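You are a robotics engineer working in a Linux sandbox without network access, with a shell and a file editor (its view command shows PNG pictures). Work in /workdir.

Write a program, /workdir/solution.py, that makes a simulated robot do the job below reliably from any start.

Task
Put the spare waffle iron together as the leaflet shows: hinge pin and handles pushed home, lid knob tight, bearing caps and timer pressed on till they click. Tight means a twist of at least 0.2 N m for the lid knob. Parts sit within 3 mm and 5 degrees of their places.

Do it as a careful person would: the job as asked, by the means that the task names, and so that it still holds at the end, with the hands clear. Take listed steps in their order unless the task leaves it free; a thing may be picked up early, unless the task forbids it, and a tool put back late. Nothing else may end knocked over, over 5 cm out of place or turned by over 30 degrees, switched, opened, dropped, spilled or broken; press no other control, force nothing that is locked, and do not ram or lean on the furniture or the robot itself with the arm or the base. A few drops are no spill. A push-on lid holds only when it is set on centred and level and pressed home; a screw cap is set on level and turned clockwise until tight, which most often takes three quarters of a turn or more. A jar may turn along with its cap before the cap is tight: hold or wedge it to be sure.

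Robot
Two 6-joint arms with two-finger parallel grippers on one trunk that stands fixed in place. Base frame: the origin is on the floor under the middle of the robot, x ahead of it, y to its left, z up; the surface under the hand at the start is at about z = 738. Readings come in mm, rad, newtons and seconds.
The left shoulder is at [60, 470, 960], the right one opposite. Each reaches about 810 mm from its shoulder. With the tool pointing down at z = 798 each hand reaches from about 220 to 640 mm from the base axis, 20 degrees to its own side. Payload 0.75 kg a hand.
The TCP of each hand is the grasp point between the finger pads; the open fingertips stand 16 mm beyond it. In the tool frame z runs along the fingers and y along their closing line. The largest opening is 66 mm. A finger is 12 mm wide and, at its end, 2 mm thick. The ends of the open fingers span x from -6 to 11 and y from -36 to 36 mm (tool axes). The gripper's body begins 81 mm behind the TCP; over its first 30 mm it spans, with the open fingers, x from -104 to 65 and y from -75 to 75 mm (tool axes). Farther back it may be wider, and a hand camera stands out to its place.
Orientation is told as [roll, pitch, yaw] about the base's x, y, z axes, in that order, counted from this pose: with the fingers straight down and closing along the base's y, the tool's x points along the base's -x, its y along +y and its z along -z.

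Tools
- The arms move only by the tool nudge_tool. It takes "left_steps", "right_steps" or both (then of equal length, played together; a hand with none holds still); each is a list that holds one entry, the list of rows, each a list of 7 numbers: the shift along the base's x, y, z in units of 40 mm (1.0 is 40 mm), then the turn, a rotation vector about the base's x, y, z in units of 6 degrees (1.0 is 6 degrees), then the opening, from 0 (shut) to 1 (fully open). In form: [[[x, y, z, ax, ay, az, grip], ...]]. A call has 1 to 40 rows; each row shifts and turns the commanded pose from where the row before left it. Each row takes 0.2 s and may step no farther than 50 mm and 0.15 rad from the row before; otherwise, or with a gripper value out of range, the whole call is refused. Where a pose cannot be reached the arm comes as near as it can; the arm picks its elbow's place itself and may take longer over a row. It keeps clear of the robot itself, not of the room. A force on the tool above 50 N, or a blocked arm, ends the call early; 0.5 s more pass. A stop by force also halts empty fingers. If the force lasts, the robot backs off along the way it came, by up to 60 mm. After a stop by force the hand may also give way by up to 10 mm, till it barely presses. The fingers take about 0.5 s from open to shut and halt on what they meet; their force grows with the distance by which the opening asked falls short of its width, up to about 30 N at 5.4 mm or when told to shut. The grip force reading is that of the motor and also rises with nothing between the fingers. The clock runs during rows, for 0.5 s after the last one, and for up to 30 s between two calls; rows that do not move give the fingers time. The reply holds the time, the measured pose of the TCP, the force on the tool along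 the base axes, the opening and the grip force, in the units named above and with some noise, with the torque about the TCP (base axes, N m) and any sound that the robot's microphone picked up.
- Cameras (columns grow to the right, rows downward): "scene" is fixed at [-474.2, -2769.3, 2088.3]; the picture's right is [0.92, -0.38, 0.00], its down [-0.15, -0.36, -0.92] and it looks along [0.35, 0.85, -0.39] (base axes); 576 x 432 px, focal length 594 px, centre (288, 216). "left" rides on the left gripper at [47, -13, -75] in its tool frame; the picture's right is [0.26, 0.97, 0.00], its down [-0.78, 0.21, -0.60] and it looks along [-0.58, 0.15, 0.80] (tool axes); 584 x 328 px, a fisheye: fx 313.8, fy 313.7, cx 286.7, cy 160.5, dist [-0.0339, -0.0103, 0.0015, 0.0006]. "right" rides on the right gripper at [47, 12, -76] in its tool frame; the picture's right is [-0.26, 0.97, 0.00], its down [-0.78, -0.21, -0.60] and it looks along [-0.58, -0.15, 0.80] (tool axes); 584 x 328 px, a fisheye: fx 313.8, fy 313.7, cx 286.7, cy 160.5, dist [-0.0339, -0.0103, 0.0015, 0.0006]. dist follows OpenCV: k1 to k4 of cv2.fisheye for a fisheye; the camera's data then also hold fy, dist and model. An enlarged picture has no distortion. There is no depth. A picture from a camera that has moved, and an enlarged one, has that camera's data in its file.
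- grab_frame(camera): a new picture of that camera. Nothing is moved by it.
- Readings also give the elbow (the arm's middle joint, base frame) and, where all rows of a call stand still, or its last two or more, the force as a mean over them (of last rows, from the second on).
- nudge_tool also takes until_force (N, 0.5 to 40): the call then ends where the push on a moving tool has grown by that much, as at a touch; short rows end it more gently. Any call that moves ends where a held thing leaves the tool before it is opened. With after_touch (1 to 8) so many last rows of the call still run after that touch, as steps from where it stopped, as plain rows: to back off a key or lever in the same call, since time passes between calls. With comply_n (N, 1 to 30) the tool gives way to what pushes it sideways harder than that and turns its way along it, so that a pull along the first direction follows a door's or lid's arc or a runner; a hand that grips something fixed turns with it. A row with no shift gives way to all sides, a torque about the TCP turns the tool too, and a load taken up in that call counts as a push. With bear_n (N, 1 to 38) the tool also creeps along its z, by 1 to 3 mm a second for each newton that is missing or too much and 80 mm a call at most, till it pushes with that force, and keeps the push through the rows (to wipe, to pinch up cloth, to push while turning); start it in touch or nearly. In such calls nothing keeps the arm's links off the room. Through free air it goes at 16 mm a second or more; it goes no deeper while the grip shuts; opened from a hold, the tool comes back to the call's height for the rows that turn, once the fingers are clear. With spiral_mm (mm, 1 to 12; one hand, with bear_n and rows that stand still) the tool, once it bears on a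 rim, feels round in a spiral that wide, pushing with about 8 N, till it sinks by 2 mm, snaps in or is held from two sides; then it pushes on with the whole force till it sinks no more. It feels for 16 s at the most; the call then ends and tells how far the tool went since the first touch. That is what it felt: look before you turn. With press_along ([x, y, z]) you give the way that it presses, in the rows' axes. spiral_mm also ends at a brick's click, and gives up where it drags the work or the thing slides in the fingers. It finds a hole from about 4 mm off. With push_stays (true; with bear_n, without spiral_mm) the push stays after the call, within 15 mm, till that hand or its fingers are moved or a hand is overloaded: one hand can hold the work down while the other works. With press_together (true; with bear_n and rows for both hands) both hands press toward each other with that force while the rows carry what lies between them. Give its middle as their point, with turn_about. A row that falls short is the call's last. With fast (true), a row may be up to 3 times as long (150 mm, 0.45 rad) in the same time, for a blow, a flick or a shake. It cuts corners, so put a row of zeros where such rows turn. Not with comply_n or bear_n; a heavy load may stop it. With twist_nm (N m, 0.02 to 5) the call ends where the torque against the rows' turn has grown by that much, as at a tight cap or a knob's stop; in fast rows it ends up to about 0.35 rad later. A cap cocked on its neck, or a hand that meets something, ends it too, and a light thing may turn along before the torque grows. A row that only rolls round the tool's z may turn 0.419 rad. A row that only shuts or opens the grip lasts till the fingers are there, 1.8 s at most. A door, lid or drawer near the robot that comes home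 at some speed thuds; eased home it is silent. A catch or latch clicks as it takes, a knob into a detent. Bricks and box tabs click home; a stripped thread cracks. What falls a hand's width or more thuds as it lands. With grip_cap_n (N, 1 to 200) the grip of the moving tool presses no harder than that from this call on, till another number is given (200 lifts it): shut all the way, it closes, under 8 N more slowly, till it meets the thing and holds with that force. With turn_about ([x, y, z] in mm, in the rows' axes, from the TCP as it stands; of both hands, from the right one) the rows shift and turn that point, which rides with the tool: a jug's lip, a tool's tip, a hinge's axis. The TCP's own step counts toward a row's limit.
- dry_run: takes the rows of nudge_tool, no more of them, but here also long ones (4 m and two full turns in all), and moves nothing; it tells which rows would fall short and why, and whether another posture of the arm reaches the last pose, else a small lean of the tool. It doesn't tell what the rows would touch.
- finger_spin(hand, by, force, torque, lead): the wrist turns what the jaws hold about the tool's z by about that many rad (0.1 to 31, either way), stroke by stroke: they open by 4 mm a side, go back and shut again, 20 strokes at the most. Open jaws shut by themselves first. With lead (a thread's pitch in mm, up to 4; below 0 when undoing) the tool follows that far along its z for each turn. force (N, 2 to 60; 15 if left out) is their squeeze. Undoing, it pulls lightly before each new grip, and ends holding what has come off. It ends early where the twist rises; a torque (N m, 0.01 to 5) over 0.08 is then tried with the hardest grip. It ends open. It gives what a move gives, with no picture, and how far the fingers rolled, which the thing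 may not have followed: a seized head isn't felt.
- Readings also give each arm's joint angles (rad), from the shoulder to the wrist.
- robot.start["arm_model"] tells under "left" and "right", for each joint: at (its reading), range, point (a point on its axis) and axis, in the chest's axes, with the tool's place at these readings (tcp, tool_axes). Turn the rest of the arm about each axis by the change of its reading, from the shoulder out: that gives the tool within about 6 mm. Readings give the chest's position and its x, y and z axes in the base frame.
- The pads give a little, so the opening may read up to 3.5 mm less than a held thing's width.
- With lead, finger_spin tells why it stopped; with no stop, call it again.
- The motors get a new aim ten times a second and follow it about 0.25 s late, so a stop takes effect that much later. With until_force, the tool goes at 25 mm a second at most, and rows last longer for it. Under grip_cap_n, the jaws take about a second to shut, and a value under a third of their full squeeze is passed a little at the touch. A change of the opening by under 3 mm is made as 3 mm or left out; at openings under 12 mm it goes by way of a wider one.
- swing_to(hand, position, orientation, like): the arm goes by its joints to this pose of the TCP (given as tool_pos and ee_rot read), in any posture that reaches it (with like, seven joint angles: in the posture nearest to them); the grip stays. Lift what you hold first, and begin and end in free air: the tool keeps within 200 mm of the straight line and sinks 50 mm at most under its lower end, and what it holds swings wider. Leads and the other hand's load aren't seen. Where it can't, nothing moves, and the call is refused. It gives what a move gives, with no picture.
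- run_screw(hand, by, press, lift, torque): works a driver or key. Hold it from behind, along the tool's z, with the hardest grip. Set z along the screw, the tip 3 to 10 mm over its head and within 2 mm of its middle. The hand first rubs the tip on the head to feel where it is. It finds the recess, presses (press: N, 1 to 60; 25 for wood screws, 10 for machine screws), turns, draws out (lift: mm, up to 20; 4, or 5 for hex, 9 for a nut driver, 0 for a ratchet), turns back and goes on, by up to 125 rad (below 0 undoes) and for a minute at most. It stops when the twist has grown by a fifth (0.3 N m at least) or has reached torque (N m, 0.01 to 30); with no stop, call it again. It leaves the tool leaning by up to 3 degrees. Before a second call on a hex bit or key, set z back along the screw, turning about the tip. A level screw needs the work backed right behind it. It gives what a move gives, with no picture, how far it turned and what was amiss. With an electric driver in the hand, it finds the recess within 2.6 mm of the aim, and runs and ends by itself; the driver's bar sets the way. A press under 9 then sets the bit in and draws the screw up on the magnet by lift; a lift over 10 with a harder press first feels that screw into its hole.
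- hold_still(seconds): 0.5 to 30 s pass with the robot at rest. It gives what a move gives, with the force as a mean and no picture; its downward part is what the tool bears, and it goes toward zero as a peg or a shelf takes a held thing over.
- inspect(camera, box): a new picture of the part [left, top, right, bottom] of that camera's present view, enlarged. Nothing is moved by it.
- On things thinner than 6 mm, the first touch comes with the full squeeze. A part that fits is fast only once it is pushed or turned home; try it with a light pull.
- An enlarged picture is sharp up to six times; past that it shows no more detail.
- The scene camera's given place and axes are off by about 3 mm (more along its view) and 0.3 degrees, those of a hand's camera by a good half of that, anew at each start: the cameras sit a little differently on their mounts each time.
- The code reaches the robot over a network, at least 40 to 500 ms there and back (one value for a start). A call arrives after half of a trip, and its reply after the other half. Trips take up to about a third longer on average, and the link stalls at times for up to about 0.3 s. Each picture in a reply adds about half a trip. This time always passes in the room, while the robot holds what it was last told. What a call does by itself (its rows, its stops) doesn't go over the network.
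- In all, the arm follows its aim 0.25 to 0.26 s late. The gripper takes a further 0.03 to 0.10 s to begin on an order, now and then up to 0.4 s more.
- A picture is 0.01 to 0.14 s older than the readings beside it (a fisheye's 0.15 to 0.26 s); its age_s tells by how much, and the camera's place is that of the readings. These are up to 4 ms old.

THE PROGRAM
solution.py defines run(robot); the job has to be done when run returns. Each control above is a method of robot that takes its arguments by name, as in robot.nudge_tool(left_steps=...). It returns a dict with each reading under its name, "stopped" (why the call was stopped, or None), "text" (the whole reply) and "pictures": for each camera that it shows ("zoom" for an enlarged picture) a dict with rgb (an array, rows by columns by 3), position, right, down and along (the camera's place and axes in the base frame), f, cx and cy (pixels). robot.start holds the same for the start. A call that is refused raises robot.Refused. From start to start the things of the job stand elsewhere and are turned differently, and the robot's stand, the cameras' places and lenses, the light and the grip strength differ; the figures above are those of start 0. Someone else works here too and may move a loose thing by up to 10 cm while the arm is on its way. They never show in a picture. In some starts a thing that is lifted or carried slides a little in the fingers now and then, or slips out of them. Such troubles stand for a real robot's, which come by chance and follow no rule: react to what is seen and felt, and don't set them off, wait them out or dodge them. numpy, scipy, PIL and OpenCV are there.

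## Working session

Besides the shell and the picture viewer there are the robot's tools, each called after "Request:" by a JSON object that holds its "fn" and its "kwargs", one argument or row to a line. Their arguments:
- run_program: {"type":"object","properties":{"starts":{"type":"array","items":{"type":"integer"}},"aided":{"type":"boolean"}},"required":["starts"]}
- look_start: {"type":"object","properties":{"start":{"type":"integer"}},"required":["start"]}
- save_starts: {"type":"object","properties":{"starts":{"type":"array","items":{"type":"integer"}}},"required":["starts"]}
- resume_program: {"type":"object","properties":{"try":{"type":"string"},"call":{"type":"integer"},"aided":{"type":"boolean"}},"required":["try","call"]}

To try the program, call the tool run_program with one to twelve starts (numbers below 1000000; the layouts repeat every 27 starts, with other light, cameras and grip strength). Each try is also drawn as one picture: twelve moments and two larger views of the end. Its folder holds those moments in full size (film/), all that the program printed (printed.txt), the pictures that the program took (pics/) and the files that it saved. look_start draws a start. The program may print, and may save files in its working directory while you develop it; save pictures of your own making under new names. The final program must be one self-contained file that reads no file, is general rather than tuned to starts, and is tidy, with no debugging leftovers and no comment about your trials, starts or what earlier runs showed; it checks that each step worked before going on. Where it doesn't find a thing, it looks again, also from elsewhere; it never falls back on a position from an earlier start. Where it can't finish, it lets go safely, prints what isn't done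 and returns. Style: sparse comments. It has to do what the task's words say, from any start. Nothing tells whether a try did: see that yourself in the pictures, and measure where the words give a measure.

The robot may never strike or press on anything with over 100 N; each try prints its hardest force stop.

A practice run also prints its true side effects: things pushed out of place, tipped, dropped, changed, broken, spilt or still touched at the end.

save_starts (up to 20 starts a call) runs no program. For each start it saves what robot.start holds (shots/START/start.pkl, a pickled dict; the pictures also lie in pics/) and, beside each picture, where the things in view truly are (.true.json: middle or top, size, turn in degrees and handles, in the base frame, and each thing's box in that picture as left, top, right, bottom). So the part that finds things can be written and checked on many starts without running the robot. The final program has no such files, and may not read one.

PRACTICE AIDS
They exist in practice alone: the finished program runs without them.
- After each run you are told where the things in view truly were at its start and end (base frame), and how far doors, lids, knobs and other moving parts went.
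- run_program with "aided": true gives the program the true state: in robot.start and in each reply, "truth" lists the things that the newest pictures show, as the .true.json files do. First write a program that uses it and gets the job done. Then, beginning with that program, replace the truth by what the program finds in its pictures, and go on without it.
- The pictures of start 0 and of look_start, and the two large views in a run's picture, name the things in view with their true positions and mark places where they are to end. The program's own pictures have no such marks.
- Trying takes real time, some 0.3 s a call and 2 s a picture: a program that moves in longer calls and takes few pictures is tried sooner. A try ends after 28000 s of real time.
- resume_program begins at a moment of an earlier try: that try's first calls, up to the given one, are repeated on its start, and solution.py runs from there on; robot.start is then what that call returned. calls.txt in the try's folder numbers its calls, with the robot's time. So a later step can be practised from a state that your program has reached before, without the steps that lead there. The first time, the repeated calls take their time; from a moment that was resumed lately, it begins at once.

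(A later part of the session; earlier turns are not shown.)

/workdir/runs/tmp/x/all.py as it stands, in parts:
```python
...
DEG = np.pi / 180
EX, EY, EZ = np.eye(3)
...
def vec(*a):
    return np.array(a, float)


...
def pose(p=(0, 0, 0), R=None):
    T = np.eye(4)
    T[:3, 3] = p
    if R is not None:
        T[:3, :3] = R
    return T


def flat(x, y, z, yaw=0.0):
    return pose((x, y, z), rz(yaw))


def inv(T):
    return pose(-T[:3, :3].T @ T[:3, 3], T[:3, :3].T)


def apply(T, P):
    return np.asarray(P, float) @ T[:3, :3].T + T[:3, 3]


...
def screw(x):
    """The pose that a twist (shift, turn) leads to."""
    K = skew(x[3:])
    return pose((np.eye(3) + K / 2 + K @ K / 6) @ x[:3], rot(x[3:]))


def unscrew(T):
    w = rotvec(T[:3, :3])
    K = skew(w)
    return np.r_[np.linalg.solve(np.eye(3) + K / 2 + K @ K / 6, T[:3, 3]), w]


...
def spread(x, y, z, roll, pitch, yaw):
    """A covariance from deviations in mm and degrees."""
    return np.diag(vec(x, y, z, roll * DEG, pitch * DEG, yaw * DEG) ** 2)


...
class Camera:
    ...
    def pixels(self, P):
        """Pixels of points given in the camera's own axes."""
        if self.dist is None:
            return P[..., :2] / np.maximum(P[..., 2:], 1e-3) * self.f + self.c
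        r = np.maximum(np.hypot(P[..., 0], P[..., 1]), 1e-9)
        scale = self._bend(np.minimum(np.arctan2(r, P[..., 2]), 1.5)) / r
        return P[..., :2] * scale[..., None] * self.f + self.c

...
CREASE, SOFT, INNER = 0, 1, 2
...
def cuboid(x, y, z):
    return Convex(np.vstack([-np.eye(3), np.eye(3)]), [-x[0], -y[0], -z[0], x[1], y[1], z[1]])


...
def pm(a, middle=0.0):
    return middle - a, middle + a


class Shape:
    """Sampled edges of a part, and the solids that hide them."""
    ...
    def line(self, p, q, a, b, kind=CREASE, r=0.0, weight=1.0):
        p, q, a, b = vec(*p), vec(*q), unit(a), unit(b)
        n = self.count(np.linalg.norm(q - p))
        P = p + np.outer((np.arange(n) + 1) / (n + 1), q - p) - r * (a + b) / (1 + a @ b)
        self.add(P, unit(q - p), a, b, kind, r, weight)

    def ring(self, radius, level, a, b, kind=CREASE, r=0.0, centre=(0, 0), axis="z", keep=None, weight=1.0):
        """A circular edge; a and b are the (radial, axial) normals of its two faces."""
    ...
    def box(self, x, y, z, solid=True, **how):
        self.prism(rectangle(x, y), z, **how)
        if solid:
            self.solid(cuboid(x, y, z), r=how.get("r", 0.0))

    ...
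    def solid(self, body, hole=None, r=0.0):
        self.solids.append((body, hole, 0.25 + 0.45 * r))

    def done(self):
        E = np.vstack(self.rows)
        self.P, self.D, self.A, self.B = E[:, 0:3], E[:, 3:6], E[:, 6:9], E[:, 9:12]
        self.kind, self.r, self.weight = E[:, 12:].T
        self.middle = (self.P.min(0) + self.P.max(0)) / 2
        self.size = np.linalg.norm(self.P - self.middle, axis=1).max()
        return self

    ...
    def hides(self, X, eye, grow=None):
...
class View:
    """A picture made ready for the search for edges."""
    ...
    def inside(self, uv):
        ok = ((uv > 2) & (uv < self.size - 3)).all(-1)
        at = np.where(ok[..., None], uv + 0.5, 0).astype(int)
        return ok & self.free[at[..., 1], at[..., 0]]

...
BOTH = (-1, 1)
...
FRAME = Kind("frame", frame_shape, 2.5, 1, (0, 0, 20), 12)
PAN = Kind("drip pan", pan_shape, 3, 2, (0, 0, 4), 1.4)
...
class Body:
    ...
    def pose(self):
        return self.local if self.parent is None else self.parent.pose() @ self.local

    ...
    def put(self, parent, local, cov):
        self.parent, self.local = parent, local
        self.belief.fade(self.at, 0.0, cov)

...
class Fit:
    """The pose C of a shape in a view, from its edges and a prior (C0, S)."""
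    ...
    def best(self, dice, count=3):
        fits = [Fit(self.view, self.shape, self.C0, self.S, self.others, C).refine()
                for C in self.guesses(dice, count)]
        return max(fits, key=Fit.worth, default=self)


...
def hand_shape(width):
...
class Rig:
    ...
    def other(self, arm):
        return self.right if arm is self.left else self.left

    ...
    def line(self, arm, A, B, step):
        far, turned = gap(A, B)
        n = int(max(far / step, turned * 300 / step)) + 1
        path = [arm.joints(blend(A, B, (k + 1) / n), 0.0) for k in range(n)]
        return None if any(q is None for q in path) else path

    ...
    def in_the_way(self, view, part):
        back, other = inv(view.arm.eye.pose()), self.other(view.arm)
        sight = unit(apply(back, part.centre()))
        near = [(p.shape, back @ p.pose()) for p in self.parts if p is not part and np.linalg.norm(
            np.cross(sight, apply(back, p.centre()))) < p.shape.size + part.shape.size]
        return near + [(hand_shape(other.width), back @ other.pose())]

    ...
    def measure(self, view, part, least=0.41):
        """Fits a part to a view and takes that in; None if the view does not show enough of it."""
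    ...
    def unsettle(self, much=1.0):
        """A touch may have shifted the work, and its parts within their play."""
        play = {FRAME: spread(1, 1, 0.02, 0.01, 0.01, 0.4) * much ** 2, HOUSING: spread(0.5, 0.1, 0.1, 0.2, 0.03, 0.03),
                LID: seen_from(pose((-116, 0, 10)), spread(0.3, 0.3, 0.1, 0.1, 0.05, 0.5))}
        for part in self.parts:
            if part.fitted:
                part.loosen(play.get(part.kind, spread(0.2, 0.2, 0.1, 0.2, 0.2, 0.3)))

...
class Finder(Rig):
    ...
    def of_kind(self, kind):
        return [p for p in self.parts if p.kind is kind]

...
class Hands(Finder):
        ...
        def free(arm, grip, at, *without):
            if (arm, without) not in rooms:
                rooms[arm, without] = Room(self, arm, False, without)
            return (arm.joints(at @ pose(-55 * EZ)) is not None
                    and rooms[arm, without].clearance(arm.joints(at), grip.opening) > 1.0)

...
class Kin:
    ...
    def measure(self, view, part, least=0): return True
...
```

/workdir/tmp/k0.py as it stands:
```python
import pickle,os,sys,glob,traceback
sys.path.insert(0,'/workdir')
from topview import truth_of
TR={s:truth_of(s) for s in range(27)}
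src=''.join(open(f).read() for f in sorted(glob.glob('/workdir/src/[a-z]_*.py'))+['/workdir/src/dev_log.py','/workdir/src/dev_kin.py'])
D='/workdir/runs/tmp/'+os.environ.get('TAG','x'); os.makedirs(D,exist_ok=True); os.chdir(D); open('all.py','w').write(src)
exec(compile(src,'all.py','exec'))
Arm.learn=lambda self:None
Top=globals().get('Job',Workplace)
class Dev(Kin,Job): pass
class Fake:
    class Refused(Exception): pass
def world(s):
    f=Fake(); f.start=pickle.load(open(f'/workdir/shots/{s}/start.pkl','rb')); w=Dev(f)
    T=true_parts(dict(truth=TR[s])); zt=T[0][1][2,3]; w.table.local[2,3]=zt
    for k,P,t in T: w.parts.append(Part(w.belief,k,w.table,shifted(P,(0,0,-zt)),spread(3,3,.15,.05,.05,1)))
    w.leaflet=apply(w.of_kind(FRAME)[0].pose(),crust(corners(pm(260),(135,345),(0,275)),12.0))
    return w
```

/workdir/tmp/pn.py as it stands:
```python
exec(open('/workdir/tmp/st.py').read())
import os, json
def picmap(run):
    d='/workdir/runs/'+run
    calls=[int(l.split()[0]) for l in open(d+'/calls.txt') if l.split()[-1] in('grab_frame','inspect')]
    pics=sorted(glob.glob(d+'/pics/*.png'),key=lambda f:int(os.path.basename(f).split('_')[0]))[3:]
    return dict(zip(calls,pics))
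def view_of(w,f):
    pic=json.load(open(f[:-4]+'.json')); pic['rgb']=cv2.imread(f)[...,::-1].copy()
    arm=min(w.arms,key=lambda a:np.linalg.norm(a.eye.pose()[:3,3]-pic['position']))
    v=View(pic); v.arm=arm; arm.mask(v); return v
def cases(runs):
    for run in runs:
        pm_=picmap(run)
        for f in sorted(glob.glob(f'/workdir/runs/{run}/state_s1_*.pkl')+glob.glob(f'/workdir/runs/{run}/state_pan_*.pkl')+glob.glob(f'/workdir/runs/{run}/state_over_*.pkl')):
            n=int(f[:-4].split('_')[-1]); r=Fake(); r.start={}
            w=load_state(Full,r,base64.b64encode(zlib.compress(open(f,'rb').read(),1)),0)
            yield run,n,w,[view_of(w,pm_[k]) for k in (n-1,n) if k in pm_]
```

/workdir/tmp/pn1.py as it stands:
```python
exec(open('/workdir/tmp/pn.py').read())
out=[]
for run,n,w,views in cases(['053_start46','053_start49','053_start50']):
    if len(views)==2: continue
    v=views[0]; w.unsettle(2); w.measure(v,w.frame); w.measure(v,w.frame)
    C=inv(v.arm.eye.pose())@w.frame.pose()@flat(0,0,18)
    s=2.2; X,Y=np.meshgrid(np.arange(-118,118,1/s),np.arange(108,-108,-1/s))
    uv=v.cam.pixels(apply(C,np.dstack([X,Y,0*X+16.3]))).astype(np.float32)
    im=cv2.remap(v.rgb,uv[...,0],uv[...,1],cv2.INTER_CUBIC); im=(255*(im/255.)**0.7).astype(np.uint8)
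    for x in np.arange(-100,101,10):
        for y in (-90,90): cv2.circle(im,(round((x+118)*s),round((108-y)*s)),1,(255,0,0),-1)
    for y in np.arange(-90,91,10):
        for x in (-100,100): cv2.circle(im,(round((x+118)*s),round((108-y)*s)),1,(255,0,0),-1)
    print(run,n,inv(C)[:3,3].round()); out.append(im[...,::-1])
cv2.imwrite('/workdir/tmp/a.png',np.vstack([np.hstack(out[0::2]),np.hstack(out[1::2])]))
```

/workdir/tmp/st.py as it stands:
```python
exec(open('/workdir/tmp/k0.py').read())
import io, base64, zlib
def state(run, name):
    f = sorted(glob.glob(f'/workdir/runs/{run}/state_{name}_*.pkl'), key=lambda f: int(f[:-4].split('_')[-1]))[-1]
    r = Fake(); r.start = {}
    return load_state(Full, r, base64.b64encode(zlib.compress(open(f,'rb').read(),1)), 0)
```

```bash
cd /workdir && cat src/b_shape.py | sed -n 1,182p && rm -f tmp/a.png && python tmp/pn1.py
```

```text
# ---------------------------------------------------------------- shapes

CREASE, SOFT, INNER = 0, 1, 2
AXES = {"z": np.eye(3), "x": np.array([EY, EZ, EX]).T, "y": np.array([EZ, EX, EY]).T}


class Convex:
    """Half spaces n.p <= d, cut by a cylinder (centre, axis, radius) if one is given."""

    def __init__(self, n, d, tube=None):
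        self.n, self.d, self.tube = np.array(n, float), np.array(d, float), tube

    def span(self, P, V, grow):
        den = V @ self.n.T
        den[np.abs(den) < 1e-9] = 1e-9
        t = (self.d + grow - P @ self.n.T) / den
        near = np.where(den < 0, t, -1e9).max(1)
        far = np.where(den > 0, t, 1e9).min(1)
        if self.tube:
            centre, axis, radius = self.tube
            p = P - centre
            p = p - np.outer(p @ axis, axis)
            v = V - np.outer(V @ axis, axis)
            a, b = (v * v).sum(1) + 1e-12, (p * v).sum(1)
            disc = b * b - a * ((p * p).sum(1) - (radius + grow) ** 2)
            root = np.sqrt(np.maximum(disc, 0))
            near = np.where(disc > 0, np.maximum(near, (-b - root) / a), 1e9)
            far = np.minimum(far, (-b + root) / a)
        return near, far


def cuboid(x, y, z):
    return Convex(np.vstack([-np.eye(3), np.eye(3)]), [-x[0], -y[0], -z[0], x[1], y[1], z[1]])


def drum(radius, ends, centre=(0, 0), axis="z"):
    M = AXES[axis]
    return Convex([-M[:, 2], M[:, 2]], [-ends[0], ends[1]], (M @ vec(*centre, 0), M[:, 2], radius))


def hull(points):
    planes = np.unique(ConvexHull(points).equations.round(4), axis=0)
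    return Convex(planes[:, :3], -planes[:, 3])


def pm(a, middle=0.0):
    return middle - a, middle + a


class Shape:
    """Sampled edges of a part, and the solids that hide them."""

    def __init__(self, step):
        self.step, self.rows, self.solids = step, [], []

    def add(self, P, D, A, B, kind, r, weight):
        n = len(P)
        self.rows.append(np.hstack([np.broadcast_to(np.asarray(v, float), (n, 3)) for v in (P, D, A, B)]
                                   + [np.tile([kind, r, weight], (n, 1))]))

    def count(self, length):
        return max(2, int(length / self.step))

    def line(self, p, q, a, b, kind=CREASE, r=0.0, weight=1.0):
        p, q, a, b = vec(*p), vec(*q), unit(a), unit(b)
        n = self.count(np.linalg.norm(q - p))
        P = p + np.outer((np.arange(n) + 1) / (n + 1), q - p) - r * (a + b) / (1 + a @ b)
        self.add(P, unit(q - p), a, b, kind, r, weight)

    def ring(self, radius, level, a, b, kind=CREASE, r=0.0, centre=(0, 0), axis="z", keep=None, weight=1.0):
        """A circular edge; a and b are the (radial, axial) normals of its two faces."""
        a, b, M = unit(a), unit(b), AXES[axis]
        n = max(20, self.count(2 * np.pi * radius))
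        t = np.arange(n) * 2 * np.pi / n
        out = np.stack([np.cos(t), np.sin(t), 0 * t], 1)
        inset = r * (a + b) / (1 + a @ b)
        P = (out * (radius - inset[0]) + vec(*centre, level - inset[1])) @ M.T
        D, A, B = np.cross(EZ, out) @ M.T, (out * a[0] + EZ * a[1]) @ M.T, (out * b[0] + EZ * b[1]) @ M.T
        k = np.ones(n, bool) if keep is None else keep(out @ M.T)
        self.add(P[k], D[k], A[k], B[k], kind, r, weight)

    def rod(self, radius, ends, centre=(0, 0), axis="z", solid=True):
        M = AXES[axis]
        n = self.count(ends[1] - ends[0])
        P = np.array([M @ vec(*centre, h) for h in np.linspace(*ends, n + 2)[1:-1]])
        sides = [M[:, 0], M[:, 1], -M[:, 0], -M[:, 1]]
        for i in range(4):
            self.add(P, M[:, 2], sides[i], sides[i - 1], SOFT, radius, 1.0)
        if solid:
            self.solid(drum(radius, ends, centre, axis))

    def prism(self, outline, ends, axis="z", r=0.0, caps=(CREASE, CREASE), sides=True, skip=(), weight=1.0):
        """Edges of an extruded outline; anticlockwise for a body, clockwise for a hole."""
        M, outline = AXES[axis], np.array(outline, float)
        along = np.roll(outline, -1, 0) - outline
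        normals = [M @ unit((d[1], -d[0], 0)) for d in along]
        for i, p in enumerate(outline):
            if i not in skip:
                for level, sign, kind in zip(ends, (-1, 1), caps):
                    if kind is not None:
                        face = M[:, 2] * (-sign if kind == INNER else sign)
                        self.line(M @ vec(*p, level), M @ vec(*(p + along[i]), level), normals[i], face, kind,
                                  r if kind != INNER else 0, weight)
            if sides and i not in skip and (i - 1) % len(outline) not in skip:
                convex = along[i - 1][0] * along[i][1] - along[i - 1][1] * along[i][0] > 0
                self.line(M @ vec(*p, ends[0]), M @ vec(*p, ends[1]), normals[i - 1], normals[i],
                          CREASE if convex else INNER, r if convex else 0, weight)

    def box(self, x, y, z, solid=True, **how):
        self.prism(rectangle(x, y), z, **how)
        if solid:
            self.solid(cuboid(x, y, z), r=how.get("r", 0.0))

    def patch(self, x, y, z, weight=1.0):
        corners = rectangle(x, y)
        for i in range(4):
            self.line((*corners[i - 1], z), (*corners[i], z), EZ, EZ, INNER, weight=weight)

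    def solid(self, body, hole=None, r=0.0):
        self.solids.append((body, hole, 0.25 + 0.45 * r))

    def done(self):
        E = np.vstack(self.rows)
        self.P, self.D, self.A, self.B = E[:, 0:3], E[:, 3:6], E[:, 6:9], E[:, 9:12]
        self.kind, self.r, self.weight = E[:, 12:].T
        self.middle = (self.P.min(0) + self.P.max(0)) / 2
        self.size = np.linalg.norm(self.P - self.middle, axis=1).max()
        return self

    def skin(self, step):
        """Points all over the surface."""
        found = [self.P]
        for M in AXES.values():
            low, high = (self.P @ M).min(0) - 3, (self.P @ M).max(0) + 3
            u, v = np.meshgrid(np.arange(low[0], high[0], step), np.arange(low[1], high[1], step))
            P = np.stack([u.ravel(), v.ravel(), np.zeros(u.size)], 1) @ M.T
            V = np.tile(M[:, 2], (len(P), 1))
            for body, hole, _ in self.solids:
                near, far = body.span(P, V, 0)
                first, last = (far, far) if hole is None else hole.span(P, V, 0)
                first, last = np.where(first < last, [first, last], far)
                for a, b in ((near, np.minimum(first, far)), (np.maximum(last, near), far)):
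                    found += [(P + t[:, None] * V)[a < b - 0.01] for t in (a, b)]
        return thinned(np.vstack(found), step)

    def facing(self, eye):
        """Places of the edge samples as seen from eye, which of them face it, and which are outline."""
        v = eye - self.P
        v /= np.linalg.norm(v, axis=1, keepdims=True)
        a, b = (self.A * v).sum(1), (self.B * v).sum(1)
        outline = (a > 0) != (b > 0)
        n = np.where(outline[:, None], self.A * np.abs(b)[:, None] + self.B * np.abs(a)[:, None], self.A + self.B)
        X = self.P + n * (self.r / np.maximum(np.linalg.norm(n, axis=1), 1e-9))[:, None]
        seen = np.where(self.kind == CREASE, (a > 0) | (b > 0),
                        np.where(self.kind == SOFT, outline, (a > 0.05) & (b > 0.05)))
        return X, seen, outline

    def hides(self, X, eye, grow=None):
        V = eye - X
        length = np.linalg.norm(V, axis=1)
        V = V / length[:, None]
        hidden = np.zeros(len(X), bool)
        for body, hole, slack in self.solids:
            g = -slack if grow is None else grow
            near, far = body.span(X, V, g)
            near, far = np.maximum(near, 0), np.minimum(far, length)
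            hit = near < far
            if hole is not None and hit.any():
                first, last = hole.span(X, V, -g)
                hit &= (near < first) | (far > last)
            hidden |= hit
        return hidden


def thinned(P, step):
    return P[np.unique(np.round(P / step), axis=0, return_index=True)[1]]


def rectangle(x, y):
    return [(x[0], y[0]), (x[1], y[0]), (x[1], y[1]), (x[0], y[1])]
053_start46 473 [ 91. -96. 406.]
053_start46 476 [-159. -157.  360.]
053_start49 404 [  78. -211.  360.]
053_start49 407 [-217.  -60.  358.]
053_start50 414 [ 123. -186.  359.]
053_start50 417 [-121. -192.  357.]
```

View /workdir/tmp/a.png

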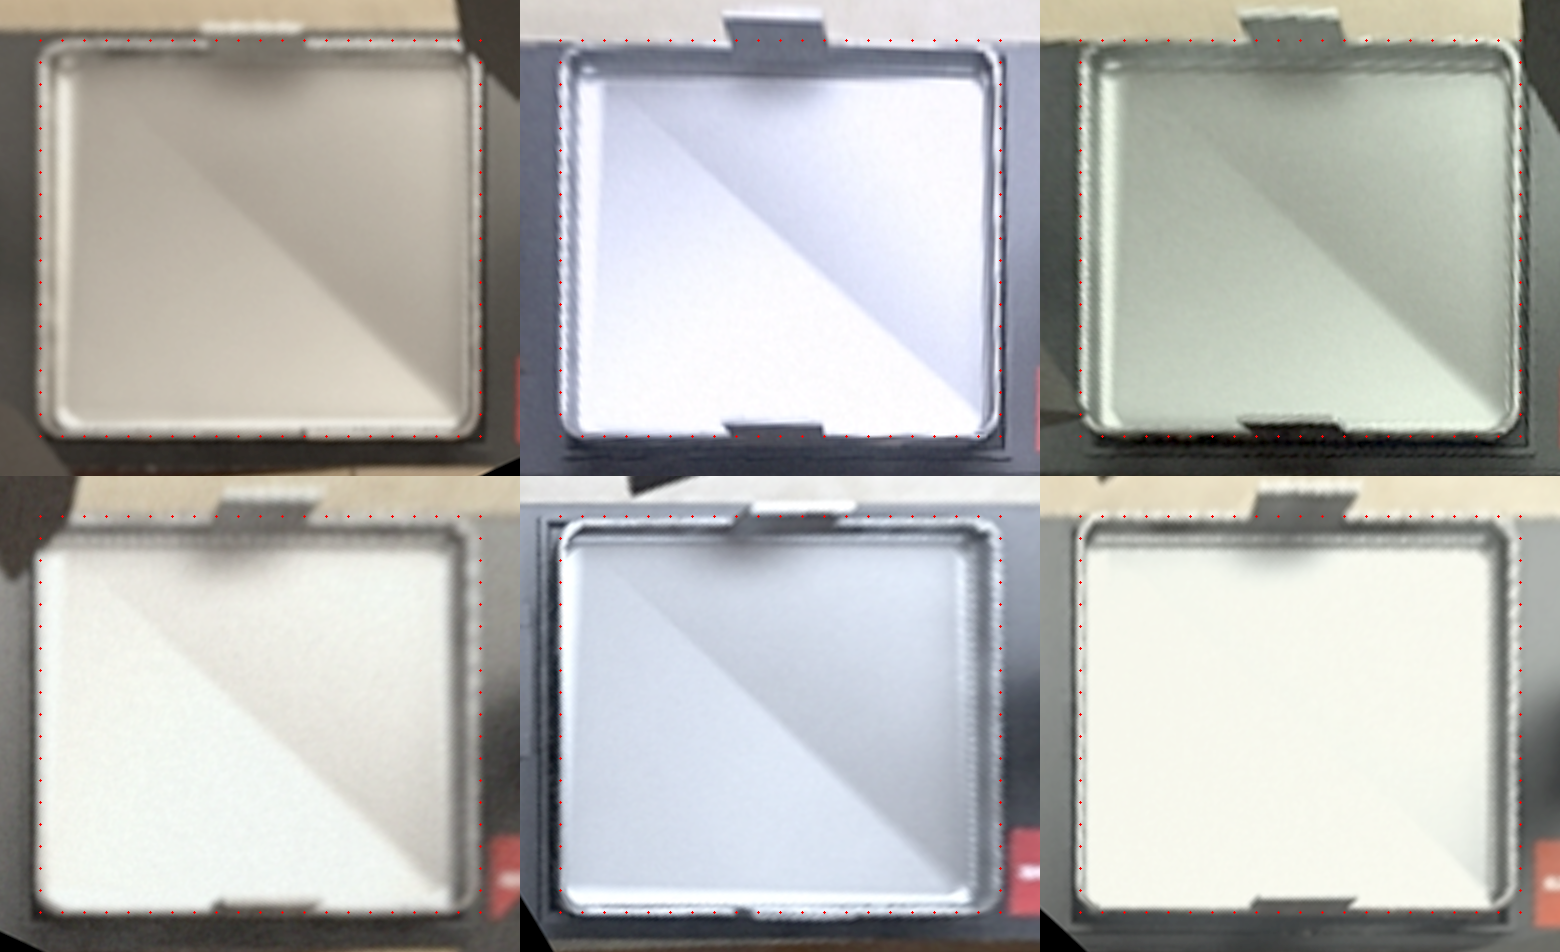

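```bash
cd /workdir && cat > tmp/pn2.py <<'EOF'
exec(open('/workdir/tmp/pn.py').read())
import pickle
runs=sorted(os.path.basename(d) for d in glob.glob('/workdir/runs/049_start*')+glob.glob('/workdir/runs/051_start*')+glob.glob('/workdir/runs/053_start*'))
data=[]
for run in runs:
    pm_=picmap(run)
    for run,n,w,views in cases([run]):
        ks=[k for k in (n-1,n) if k in pm_]
        pan=w.of_kind(PAN)[0]
        if not pan.fitted: continue
        pan.put(w.frame, flat(0,0,18), spread(1,1,1,1,1,1))
        for k,v in zip(ks,views):
            w.unsettle(1); ok=w.measure(v,w.frame)
            if not ok: continue
            F=inv(v.arm.eye.pose())@w.frame.pose()
            others=[(('hand',w.other(v.arm).width),o[1]) for o in w.in_the_way(v,pan)[-1:]]
            data.append(dict(run=run,n=n,f=pm_[k],free=np.packbits(v.free),F=F,others=others,over=len(views)==1 and run.startswith('053')))
            print(run,n,os.path.basename(pm_[k]),inv(F)[:3,3].round())
pickle.dump(data,open('/workdir/tmp/pan.pkl','wb'))
EOF
time python tmp/pn2.py | cut -c1-70 | paste - - | head -50
```

```text
049_start16 354 402_right.png [  45. -106.  170.]	049_start16 354 403_zoom.png [-242.   68.  178.]
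049_start20 436 483_right.png [ 41. -99. 170.]	049_start20 436 484_zoom.png [-201.   46.  226.]
049_start21 377 422_right.png [  75. -104.  168.]	049_start21 377 423_zoom.png [-202.  -11.  228.]
049_start23 492 543_right.png [ 61.  78. 162.]	049_start23 492 544_left.png [-142.  -76.  189.]
049_start24 375 421_right.png [  22. -105.  179.]	049_start24 375 422_zoom.png [-198.  143.  179.]
049_start25 443 490_right.png [-82. 101. 171.]	049_start25 443 491_zoom.png [-206. -150.  172.]
049_start26 436 483_right.png [  91. -101.  155.]	049_start26 436 484_zoom.png [-206.  -12.  229.]
049_start28 392 435_right.png [  62. -101.  177.]	049_start28 392 436_zoom.png [-206.   20.  229.]
049_start29 376 421_zoom.png [-149. -137.  229.]	049_start29 376 422_zoom.png [ 138. -117.  300.]
049_start33 352 398_right.png [  42. -106.  179.]	049_start33 352 399_zoom.png [-217.  116.  176.]
049_start34 517 565_right.png [  40. -107.  176.]	049_start34 517 566_zoom.png [-210.  128.  178.]
049_start8 380 422_right.png [  47. -110.  172.]	049_start8 380 423_zoom.png [-240.   53.  179.]
051_start27 468 514_left.png [-147.  -66.  190.]	051_start27 468 515_zoom.png [ 116. -132.  291.]
051_start30 382 429_right.png [  91. -102.  147.]	051_start30 382 430_zoom.png [-205.   -9.  228.]
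051_start31 443 492_right.png [ -30. -103.  179.]	051_start31 443 493_zoom.png [-308.  -41.  334.]
051_start32 441 485_zoom.png [-156. -189.  240.]	051_start32 441 486_zoom.png [ 130. -128.  293.]
051_start35 392 435_right.png [  49. -103.  173.]	051_start35 392 436_zoom.png [-239.   56.  177.]
051_start36 409 453_right.png [ 66.  72. 155.]	051_start36 409 454_left.png [ -78. -141.  192.]
051_start37 404 451_right.png [ -59. -103.  181.]	051_start37 404 452_zoom.png [-168.  112.  229.]
051_start38 441 488_right.png [ 43.  76. 166.]	051_start38 441 489_zoom.png [-144. -152.  228.]
051_start39 400 444_zoom.png [-201.  -43.  229.]	051_start39 400 445_zoom.png [  91. -161.  295.]
051_start40 445 490_right.png [  89. -148.  110.]	051_start40 445 491_left.png [-148.  -68.  187.]
051_start41 405 451_right.png [ 49.  77. 173.]	051_start41 405 452_left.png [-134.  -94.  187.]
051_start42 400 445_right.png [ 42.  79. 173.]	051_start42 400 446_zoom.png [-135. -153.  230.]
053_start19 426 475_right.png [  57. -124.  423.]	053_start19 429 479_left.png [-219. -208.  306.]
053_start19 423 471_right.png [  51. -108.  170.]	053_start19 423 472_zoom.png [-268. -153.  213.]
053_start46 473 521_right.png [ 91. -96. 424.]	053_start46 476 524_left.png [-159. -157.  378.]
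053_start46 470 517_right.png [ 50.  80. 170.]	053_start46 470 518_zoom.png [-142. -147.  228.]
053_start49 404 448_right.png [  78. -211.  378.]	053_start49 407 451_left.png [-217.  -60.  376.]
053_start49 401 444_right.png [  40. -124.  171.]	053_start49 401 445_zoom.png [-200.   49.  229.]
053_start50 414 461_right.png [ 123. -186.  377.]	053_start50 417 464_left.png [-120. -192.  375.]
053_start50 411 456_right.png [ 70.  81. 166.]	053_start50 411 457_left.png [-141.  -74.  187.]
053_start51 366 413_right.png [ 139. -174.  379.]	053_start51 369 417_left.png [-222.  -34.  374.]
053_start51 363 409_right.png [  14. -107.  177.]	053_start51 363 410_zoom.png [-198.  148.  175.]
real	0m14.074s
user	0m18.887s
sys	0m0.357s
```

```bash
cd /workdir && cat > tmp/pn3.py <<'EOF'
exec(open('/workdir/tmp/k0.py').read())
import pickle, json, os
data=pickle.load(open('/workdir/tmp/pan.pkl','rb'))
def load(d):
    pic=json.load(open(d['f'][:-4]+'.json')); pic['rgb']=cv2.imread(d['f'])[...,::-1].copy()
    v=View(pic); v.free=np.unpackbits(d['free'])[:v.free.size].reshape(v.free.shape).astype(bool)
    return v,[(hand_shape(k[1]),O) for k,O in d['others']]+[(FRAME.shape,d['F'])]
EOF
cat > tmp/pn4.py <<'EOF'
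exec(open('/workdir/tmp/pn3.py').read())
ims=[]
for i in (1,7,17,25,35,47):
    v,o=load(data[i]); ims.append(cv2.resize(v.rgb[...,::-1],(600,600),interpolation=cv2.INTER_AREA))
cv2.imwrite('/workdir/tmp/a.png',np.vstack([np.hstack(ims[:3]),np.hstack(ims[3:])]))
EOF
rm -f tmp/a.png; python tmp/pn4.py
```

```text
(no output)
```

View /workdir/tmp/a.png

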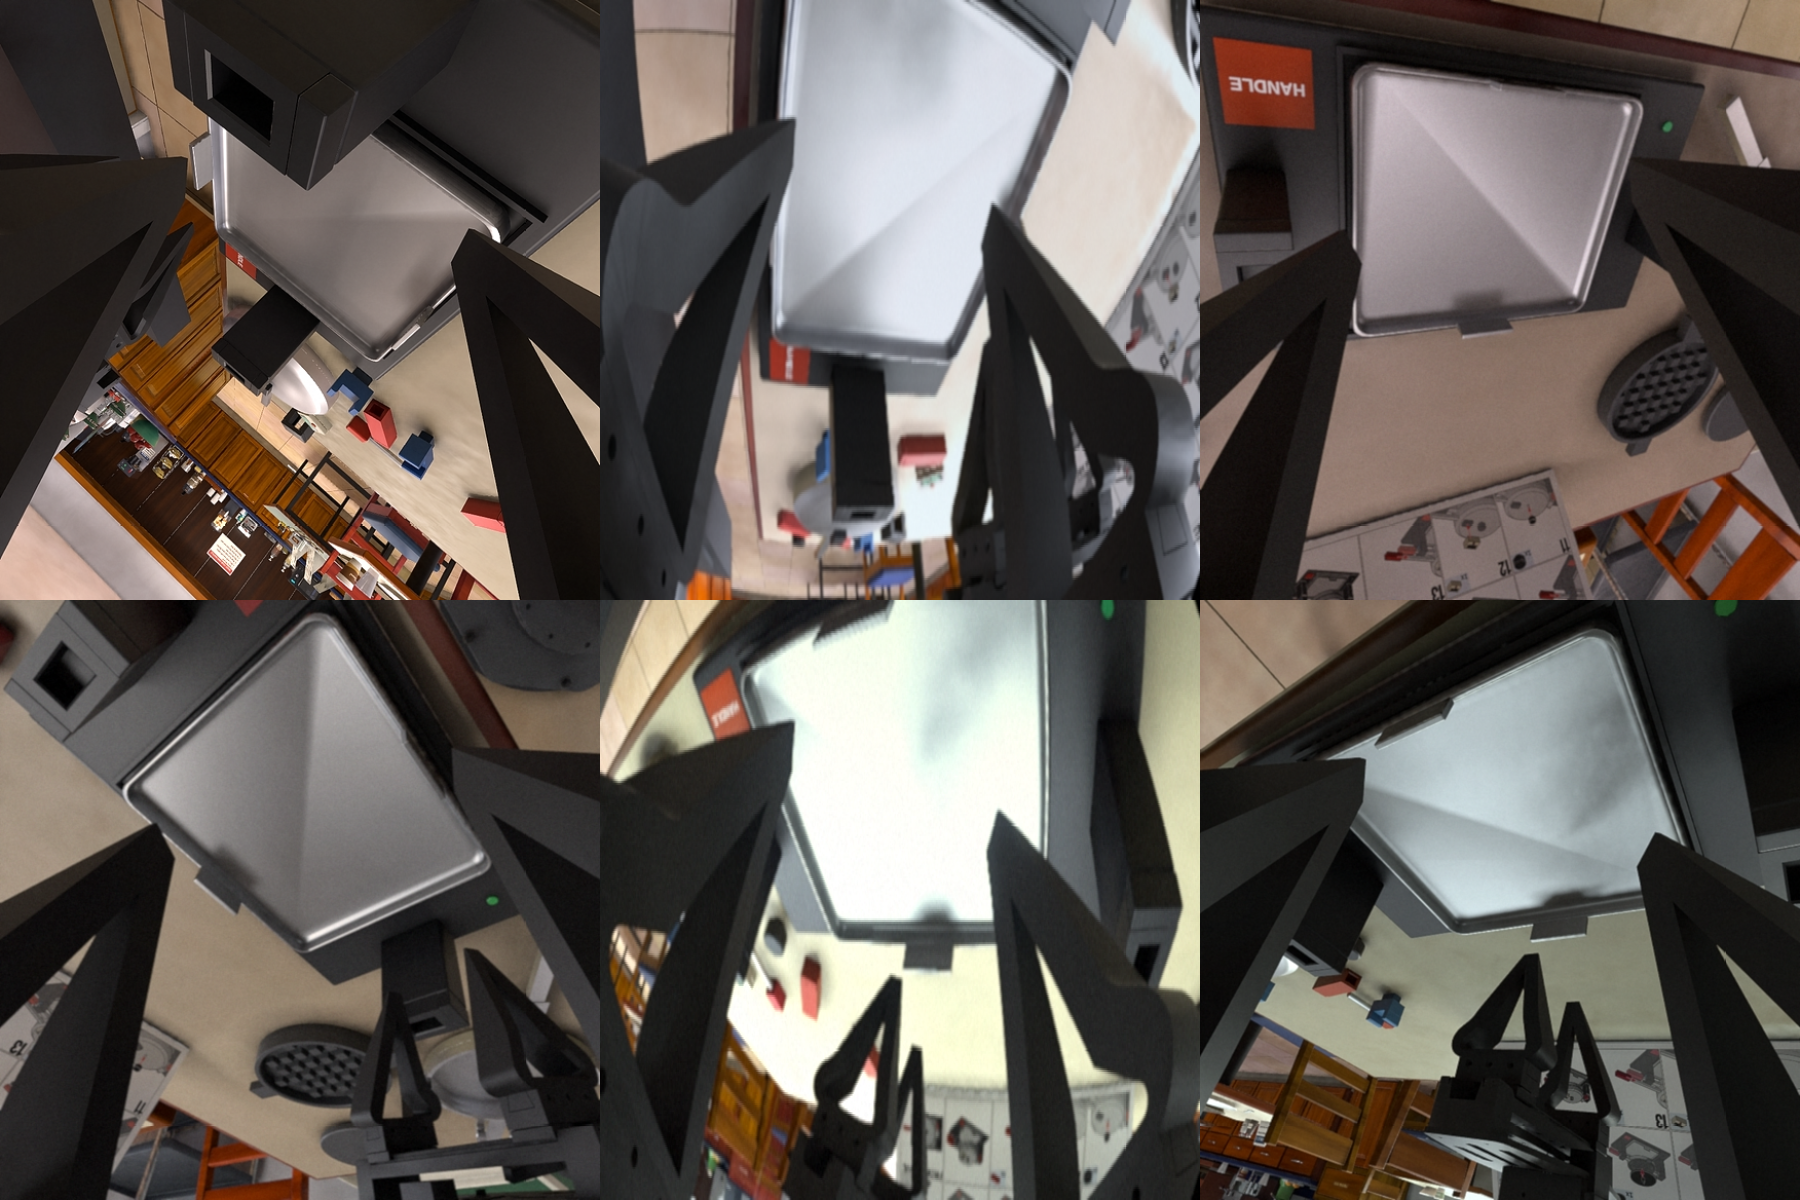

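```bash
cd /workdir && cat > tmp/pn5.py <<'EOF'
exec(open('/workdir/tmp/pn3.py').read())
def mk(f):
    s=Shape(3); f(s); return s.done()
def outer(s):
    for k in BOTH:
        for a, b, out in (((k * 100, -80), (k * 100, 80), k * EX), ((-90, k * 90), (90, k * 90), k * EY)):
            s.line((*a, 16.3), (*b, 16.3), out, EZ)
        s.box(pm(22), pm(1.5, k * 88.5), (17, 32),weight=2)
    s.solid(cuboid(pm(100), pm(90), (0, 16.3)), cuboid(pm(98), pm(88), (2, 50)), r=2)
sh=mk(outer); dice=np.random.RandomState(0)
rows=[]
for d in data:
    v,o=load(d); C0=d['F']@flat(0,0,18)
    fit=Fit(v,sh,C0,spread(1,1,.1,.05,.05,.4),o).best(dice); C=fit.C; eye=inv(C)[:3,3]
    for out,half,span in ((EX,100,70),(-EX,100,70),(EY,90,80),(-EY,90,80)):
        al=np.cross(EZ,out); ts=np.arange(-span,span+1,4.)
        if half==90: ts=ts[np.abs(ts)>40]
        P=out*half+16.3*EZ+np.outer(ts,al)
        ok=v.inside(v.cam.pixels(apply(C,P)))&v.inside(v.cam.pixels(apply(C,P-12*out)))
        for s_,O in o: ok&=~s_.hides(apply(inv(O)@C,P),inv(O)[:3,3],2)
        if ok.sum()<8: continue
        P=P[ok]; th=np.arctan2(eye@out-half,eye[2]-16.3); perp=np.cos(th)*out-np.sin(th)*EZ
        ss=np.arange(-25,20,0.1)
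        uv=v.cam.pixels(apply(C,P[:,None]+ss[None,:,None]*perp)).astype(np.float32)
        cut=np.median(cv2.remap(v.img,uv[...,0],uv[...,1],cv2.INTER_LINEAR),0)
        rows.append((th/DEG,cut))
rows.sort(key=lambda r:r[0]); print(len(rows))
A=np.array([r[1] for r in rows]); G=np.abs(np.gradient(cv2.GaussianBlur(A.mean(2),(5,1),0),axis=1)); G=np.clip(G/np.percentile(G,97,axis=1,keepdims=True),0,1)*255
H=5; out=[]
for im in (A[...,::-1],np.dstack([G]*3)):
    im=cv2.resize(np.clip(im,0,255).astype(np.uint8),(900,H*len(rows)),interpolation=cv2.INTER_NEAREST)
    for i,(th,_) in enumerate(rows):
        t=th*DEG
        for (dd,z),c in (((0,16.3),(0,0,255)),((-2,16.3),(0,255,0)),((-2,2),(255,128,0)),((0,0),(0,255,255))):
            if z==2 and th>0 or z==0 and th<0: continue
            cv2.circle(im,(int((dd*np.cos(t)-(z-16.3)*np.sin(t)+25)*20),i*H+2),1,c,-1)
        if i%12==0: cv2.putText(im,f'{th:.0f}',(0,i*H+12),0,0.5,(0,200,255),1)
    out.append(im)
cv2.imwrite('/workdir/tmp/a.png',np.hstack(out))
EOF
rm -f tmp/a.png; python tmp/pn5.py
```

```text
228
```

View /workdir/tmp/a.png

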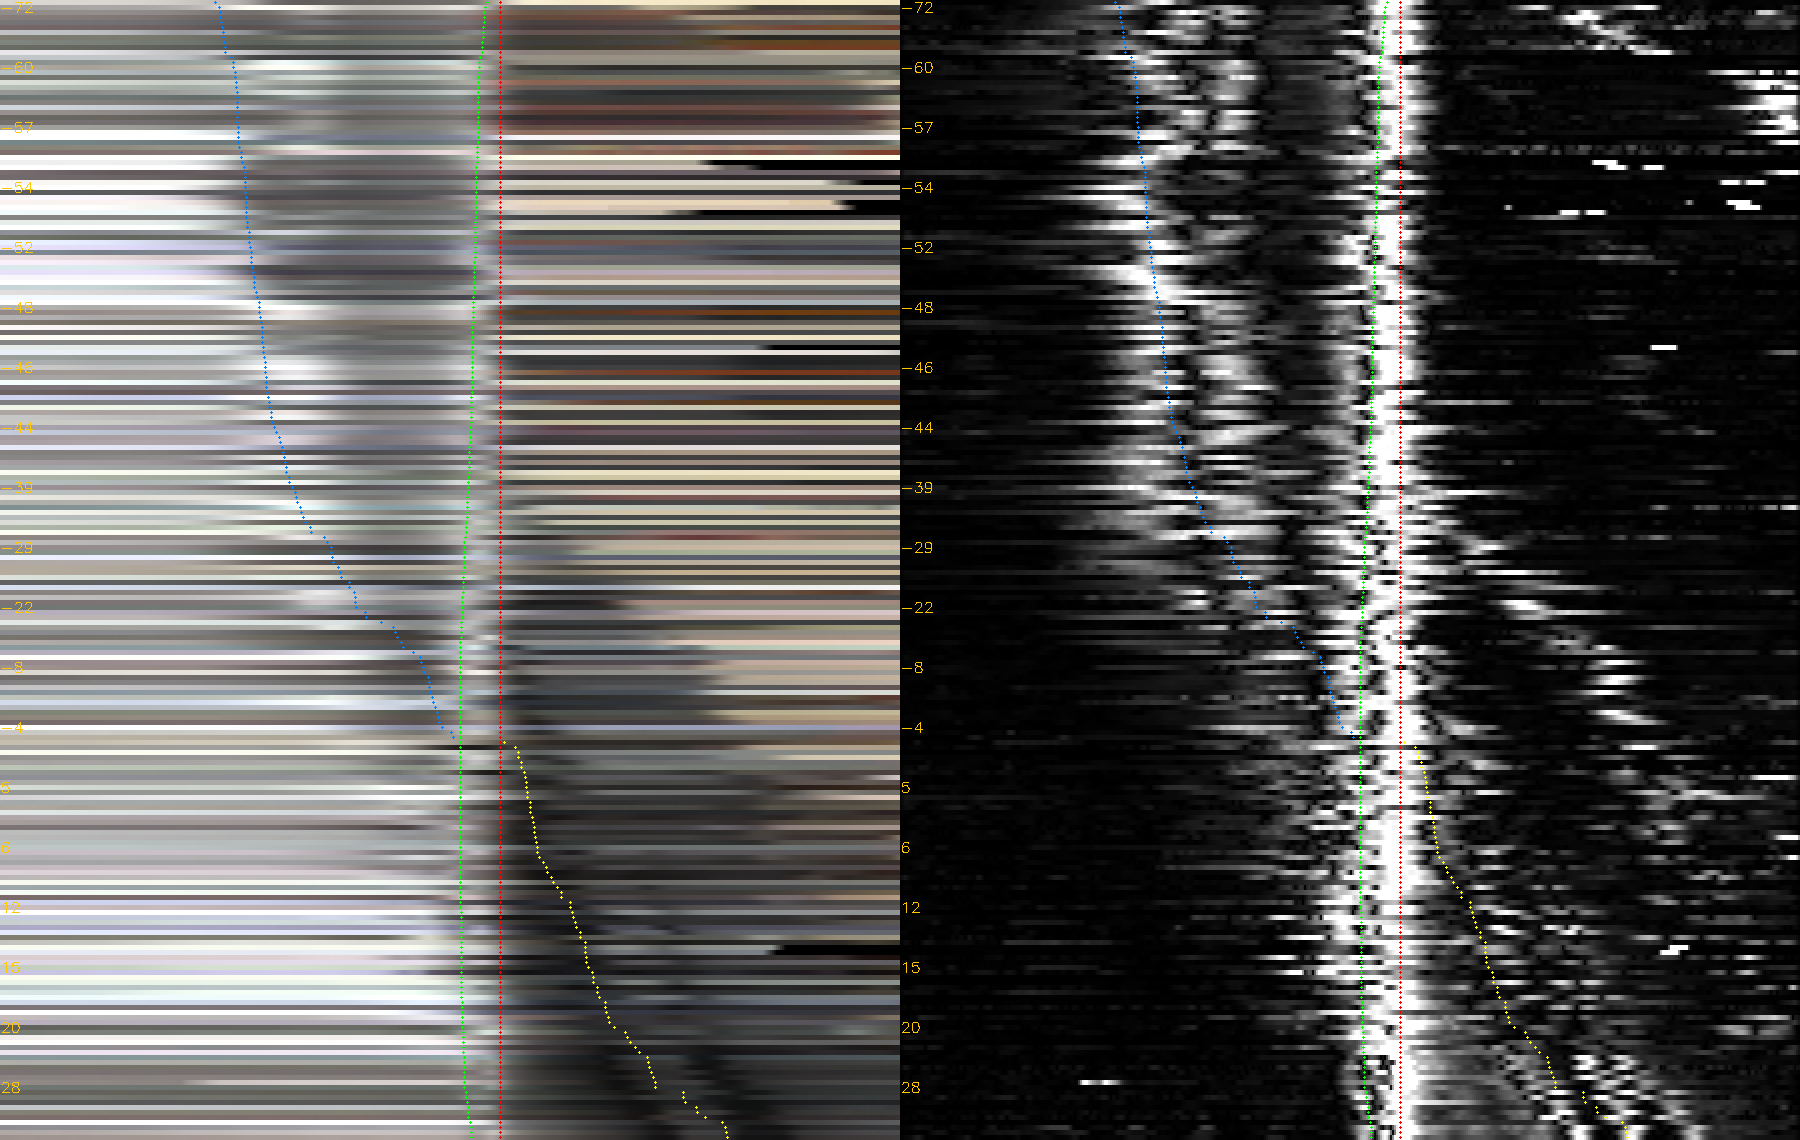

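```bash
cd /workdir && cat > tmp/pn6.py <<'EOF'
exec(open('/workdir/tmp/pn3.py').read())
def variant(foot=0.0,inner=SOFT,sole=0.5,tab=2.0,corner=2.0,r=1.2,R=9):
    s=Shape(3)
    for k in BOTH:
        for a, b, out in (((k * 100, -81), (k * 100, 81), k * EX), ((-91, k * 90), (-22, k * 90), k * EY),((22, k * 90), (91, k * 90), k * EY)):
            c, d = a - 2.4 * out[:2], b - 2.4 * out[:2]
            s.line((*a, 16.3), (*b, 16.3), out, EZ,r=r)
            s.line((*c, 16.3), (*d, 16.3), -out, EZ,inner,r=r)
            if sole: s.line((*a, 0), (*b, 0), out, -EZ, r=3,weight=sole)
            if foot: s.line((*c, 2), (*d, 2), -out, EZ, INNER,weight=foot)
        s.box(pm(22), pm(1.5, k * 88.5), (17, 32),caps=(None,CREASE),weight=tab)
        for j in BOTH:
            if corner: s.ring(R,16.3,(1,0),(0,1),r=r,centre=(k*(100-R),j*(90-R)),keep=lambda u:(k*u[:,0]>0.1)&(j*u[:,1]>0.1),weight=corner)
    s.solid(cuboid(pm(100), pm(90), (0, 16.3)), cuboid(pm(98), pm(88), (2, 50)), r=2)
    return s.done()
def trial(sh,name,S=spread(1.5,1.5,3.5,2,2,2),off=(1.5,1.5,2,.8,.8,1),sel=lambda d:True,n=4):
    dice=np.random.RandomState(0); rs=np.random.RandomState(1); E=[]
    for d,(v,o) in zip(data,VS):
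        if not sel(d): continue
        T=d['F']@flat(0,0,18)
        for k in range(n):
            C0=T@screw(rs.randn(6)*off*vec(1,1,1,DEG,DEG,DEG))
            f=Fit(v,sh,C0,S,o).best(dice); e=unscrew(inv(T)@f.C); E.append(np.r_[e[:3],e[3:]/DEG,f.match,f.strain])
    E=np.array(E); bad=(np.linalg.norm(E[:,:2],axis=1)>3)|(np.abs(E[:,2])>3)|(np.abs(E[:,3:6]).max(1)>2)
    print(f'{name:34s} n {len(E)} bad {bad.mean():.3f} med',np.median(E[:,:3],0).round(2),'p90',np.percentile(np.abs(E[:,:6]),90,axis=0).round(1),'match ok',np.percentile(E[~bad,6],[2,10,50]).round(2),'bad',np.percentile(E[bad,6],[50,90]).round(2) if bad.any() else '')
    return E,bad
VS=[load(d) for d in data]
EOF
cat > tmp/pn7.py <<'EOF'
exec(open('/workdir/tmp/pn6.py').read())
trial(PAN.shape,'old')
for kw in ({},dict(sole=0),dict(sole=1),dict(foot=.3),dict(inner=CREASE),dict(tab=1),dict(tab=3),dict(corner=0),dict(corner=4),dict(r=0.5),dict(R=7),dict(R=11)): trial(variant(**kw),str(kw))
EOF
time python tmp/pn7.py
```

```text
old                                n 272 bad 0.199 med [-0.04 -0.36 -0.69] p90 [2.1 2.3 3.  1.5 1.6 1.1] match ok [0.63 0.66 0.72] bad [0.73 0.8 ]
{}                                 n 272 bad 0.088 med [-0.15 -0.34 -1.24] p90 [1.6 2.3 2.2 1.1 1.2 0.6] match ok [0.66 0.7  0.78] bad [0.79 0.83]
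{'sole': 0}                        n 272 bad 0.096 med [-0.07 -0.5  -1.09] p90 [1.7 2.1 2.1 1.  1.3 0.6] match ok [0.68 0.72 0.78] bad [0.78 0.83]
{'sole': 1}                        n 272 bad 0.099 med [-0.29 -0.25 -1.33] p90 [1.9 2.2 2.4 1.1 1.3 0.6] match ok [0.64 0.69 0.77] bad [0.79 0.83]
{'foot': 0.3}                      n 272 bad 0.107 med [-0.12 -0.43 -1.18] p90 [1.5 2.2 2.2 1.1 1.3 0.6] match ok [0.67 0.7  0.77] bad [0.78 0.82]
{'inner': 0}                       n 272 bad 0.143 med [-0.09 -0.46 -0.62] p90 [1.8 2.2 2.  1.3 1.6 0.6] match ok [0.66 0.7  0.76] bad [0.8  0.83]
{'tab': 1}                         n 272 bad 0.125 med [-0.25 -0.46 -1.29] p90 [1.6 2.1 2.4 1.1 1.3 0.7] match ok [0.66 0.7  0.78] bad [0.79 0.84]
{'tab': 3}                         n 272 bad 0.103 med [-0.18 -0.33 -1.29] p90 [1.6 2.4 2.3 1.2 1.2 0.6] match ok [0.66 0.7  0.78] bad [0.79 0.81]
{'corner': 0}                      n 272 bad 0.118 med [-0.16 -0.55 -0.87] p90 [1.7 2.5 2.1 1.2 1.5 0.6] match ok [0.66 0.7  0.78] bad [0.8  0.82]
{'corner': 4}                      n 272 bad 0.088 med [-0.22 -0.19 -1.52] p90 [1.7 1.9 2.6 1.1 1.2 0.7] match ok [0.65 0.71 0.78] bad [0.8  0.83]
{'r': 0.5}                         n 272 bad 0.092 med [-0.01 -0.25 -1.5 ] p90 [1.6 1.9 2.5 1.  1.2 0.6] match ok [0.65 0.69 0.77] bad [0.79 0.82]
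{'R': 7}                           n 272 bad 0.151 med [-0.25 -0.32 -1.33] p90 [1.6 2.3 2.7 1.2 1.4 0.6] match ok [0.66 0.69 0.77] bad [0.79 0.82]
{'R': 11}                          n 272 bad 0.077 med [-0.19 -0.46 -1.01] p90 [1.7 2.1 2.1 1.1 1.  0.6] match ok [0.68 0.7  0.78] bad [0.81 0.84]
real	2m5.881s
user	4m4.554s
sys	0m0.790s
```

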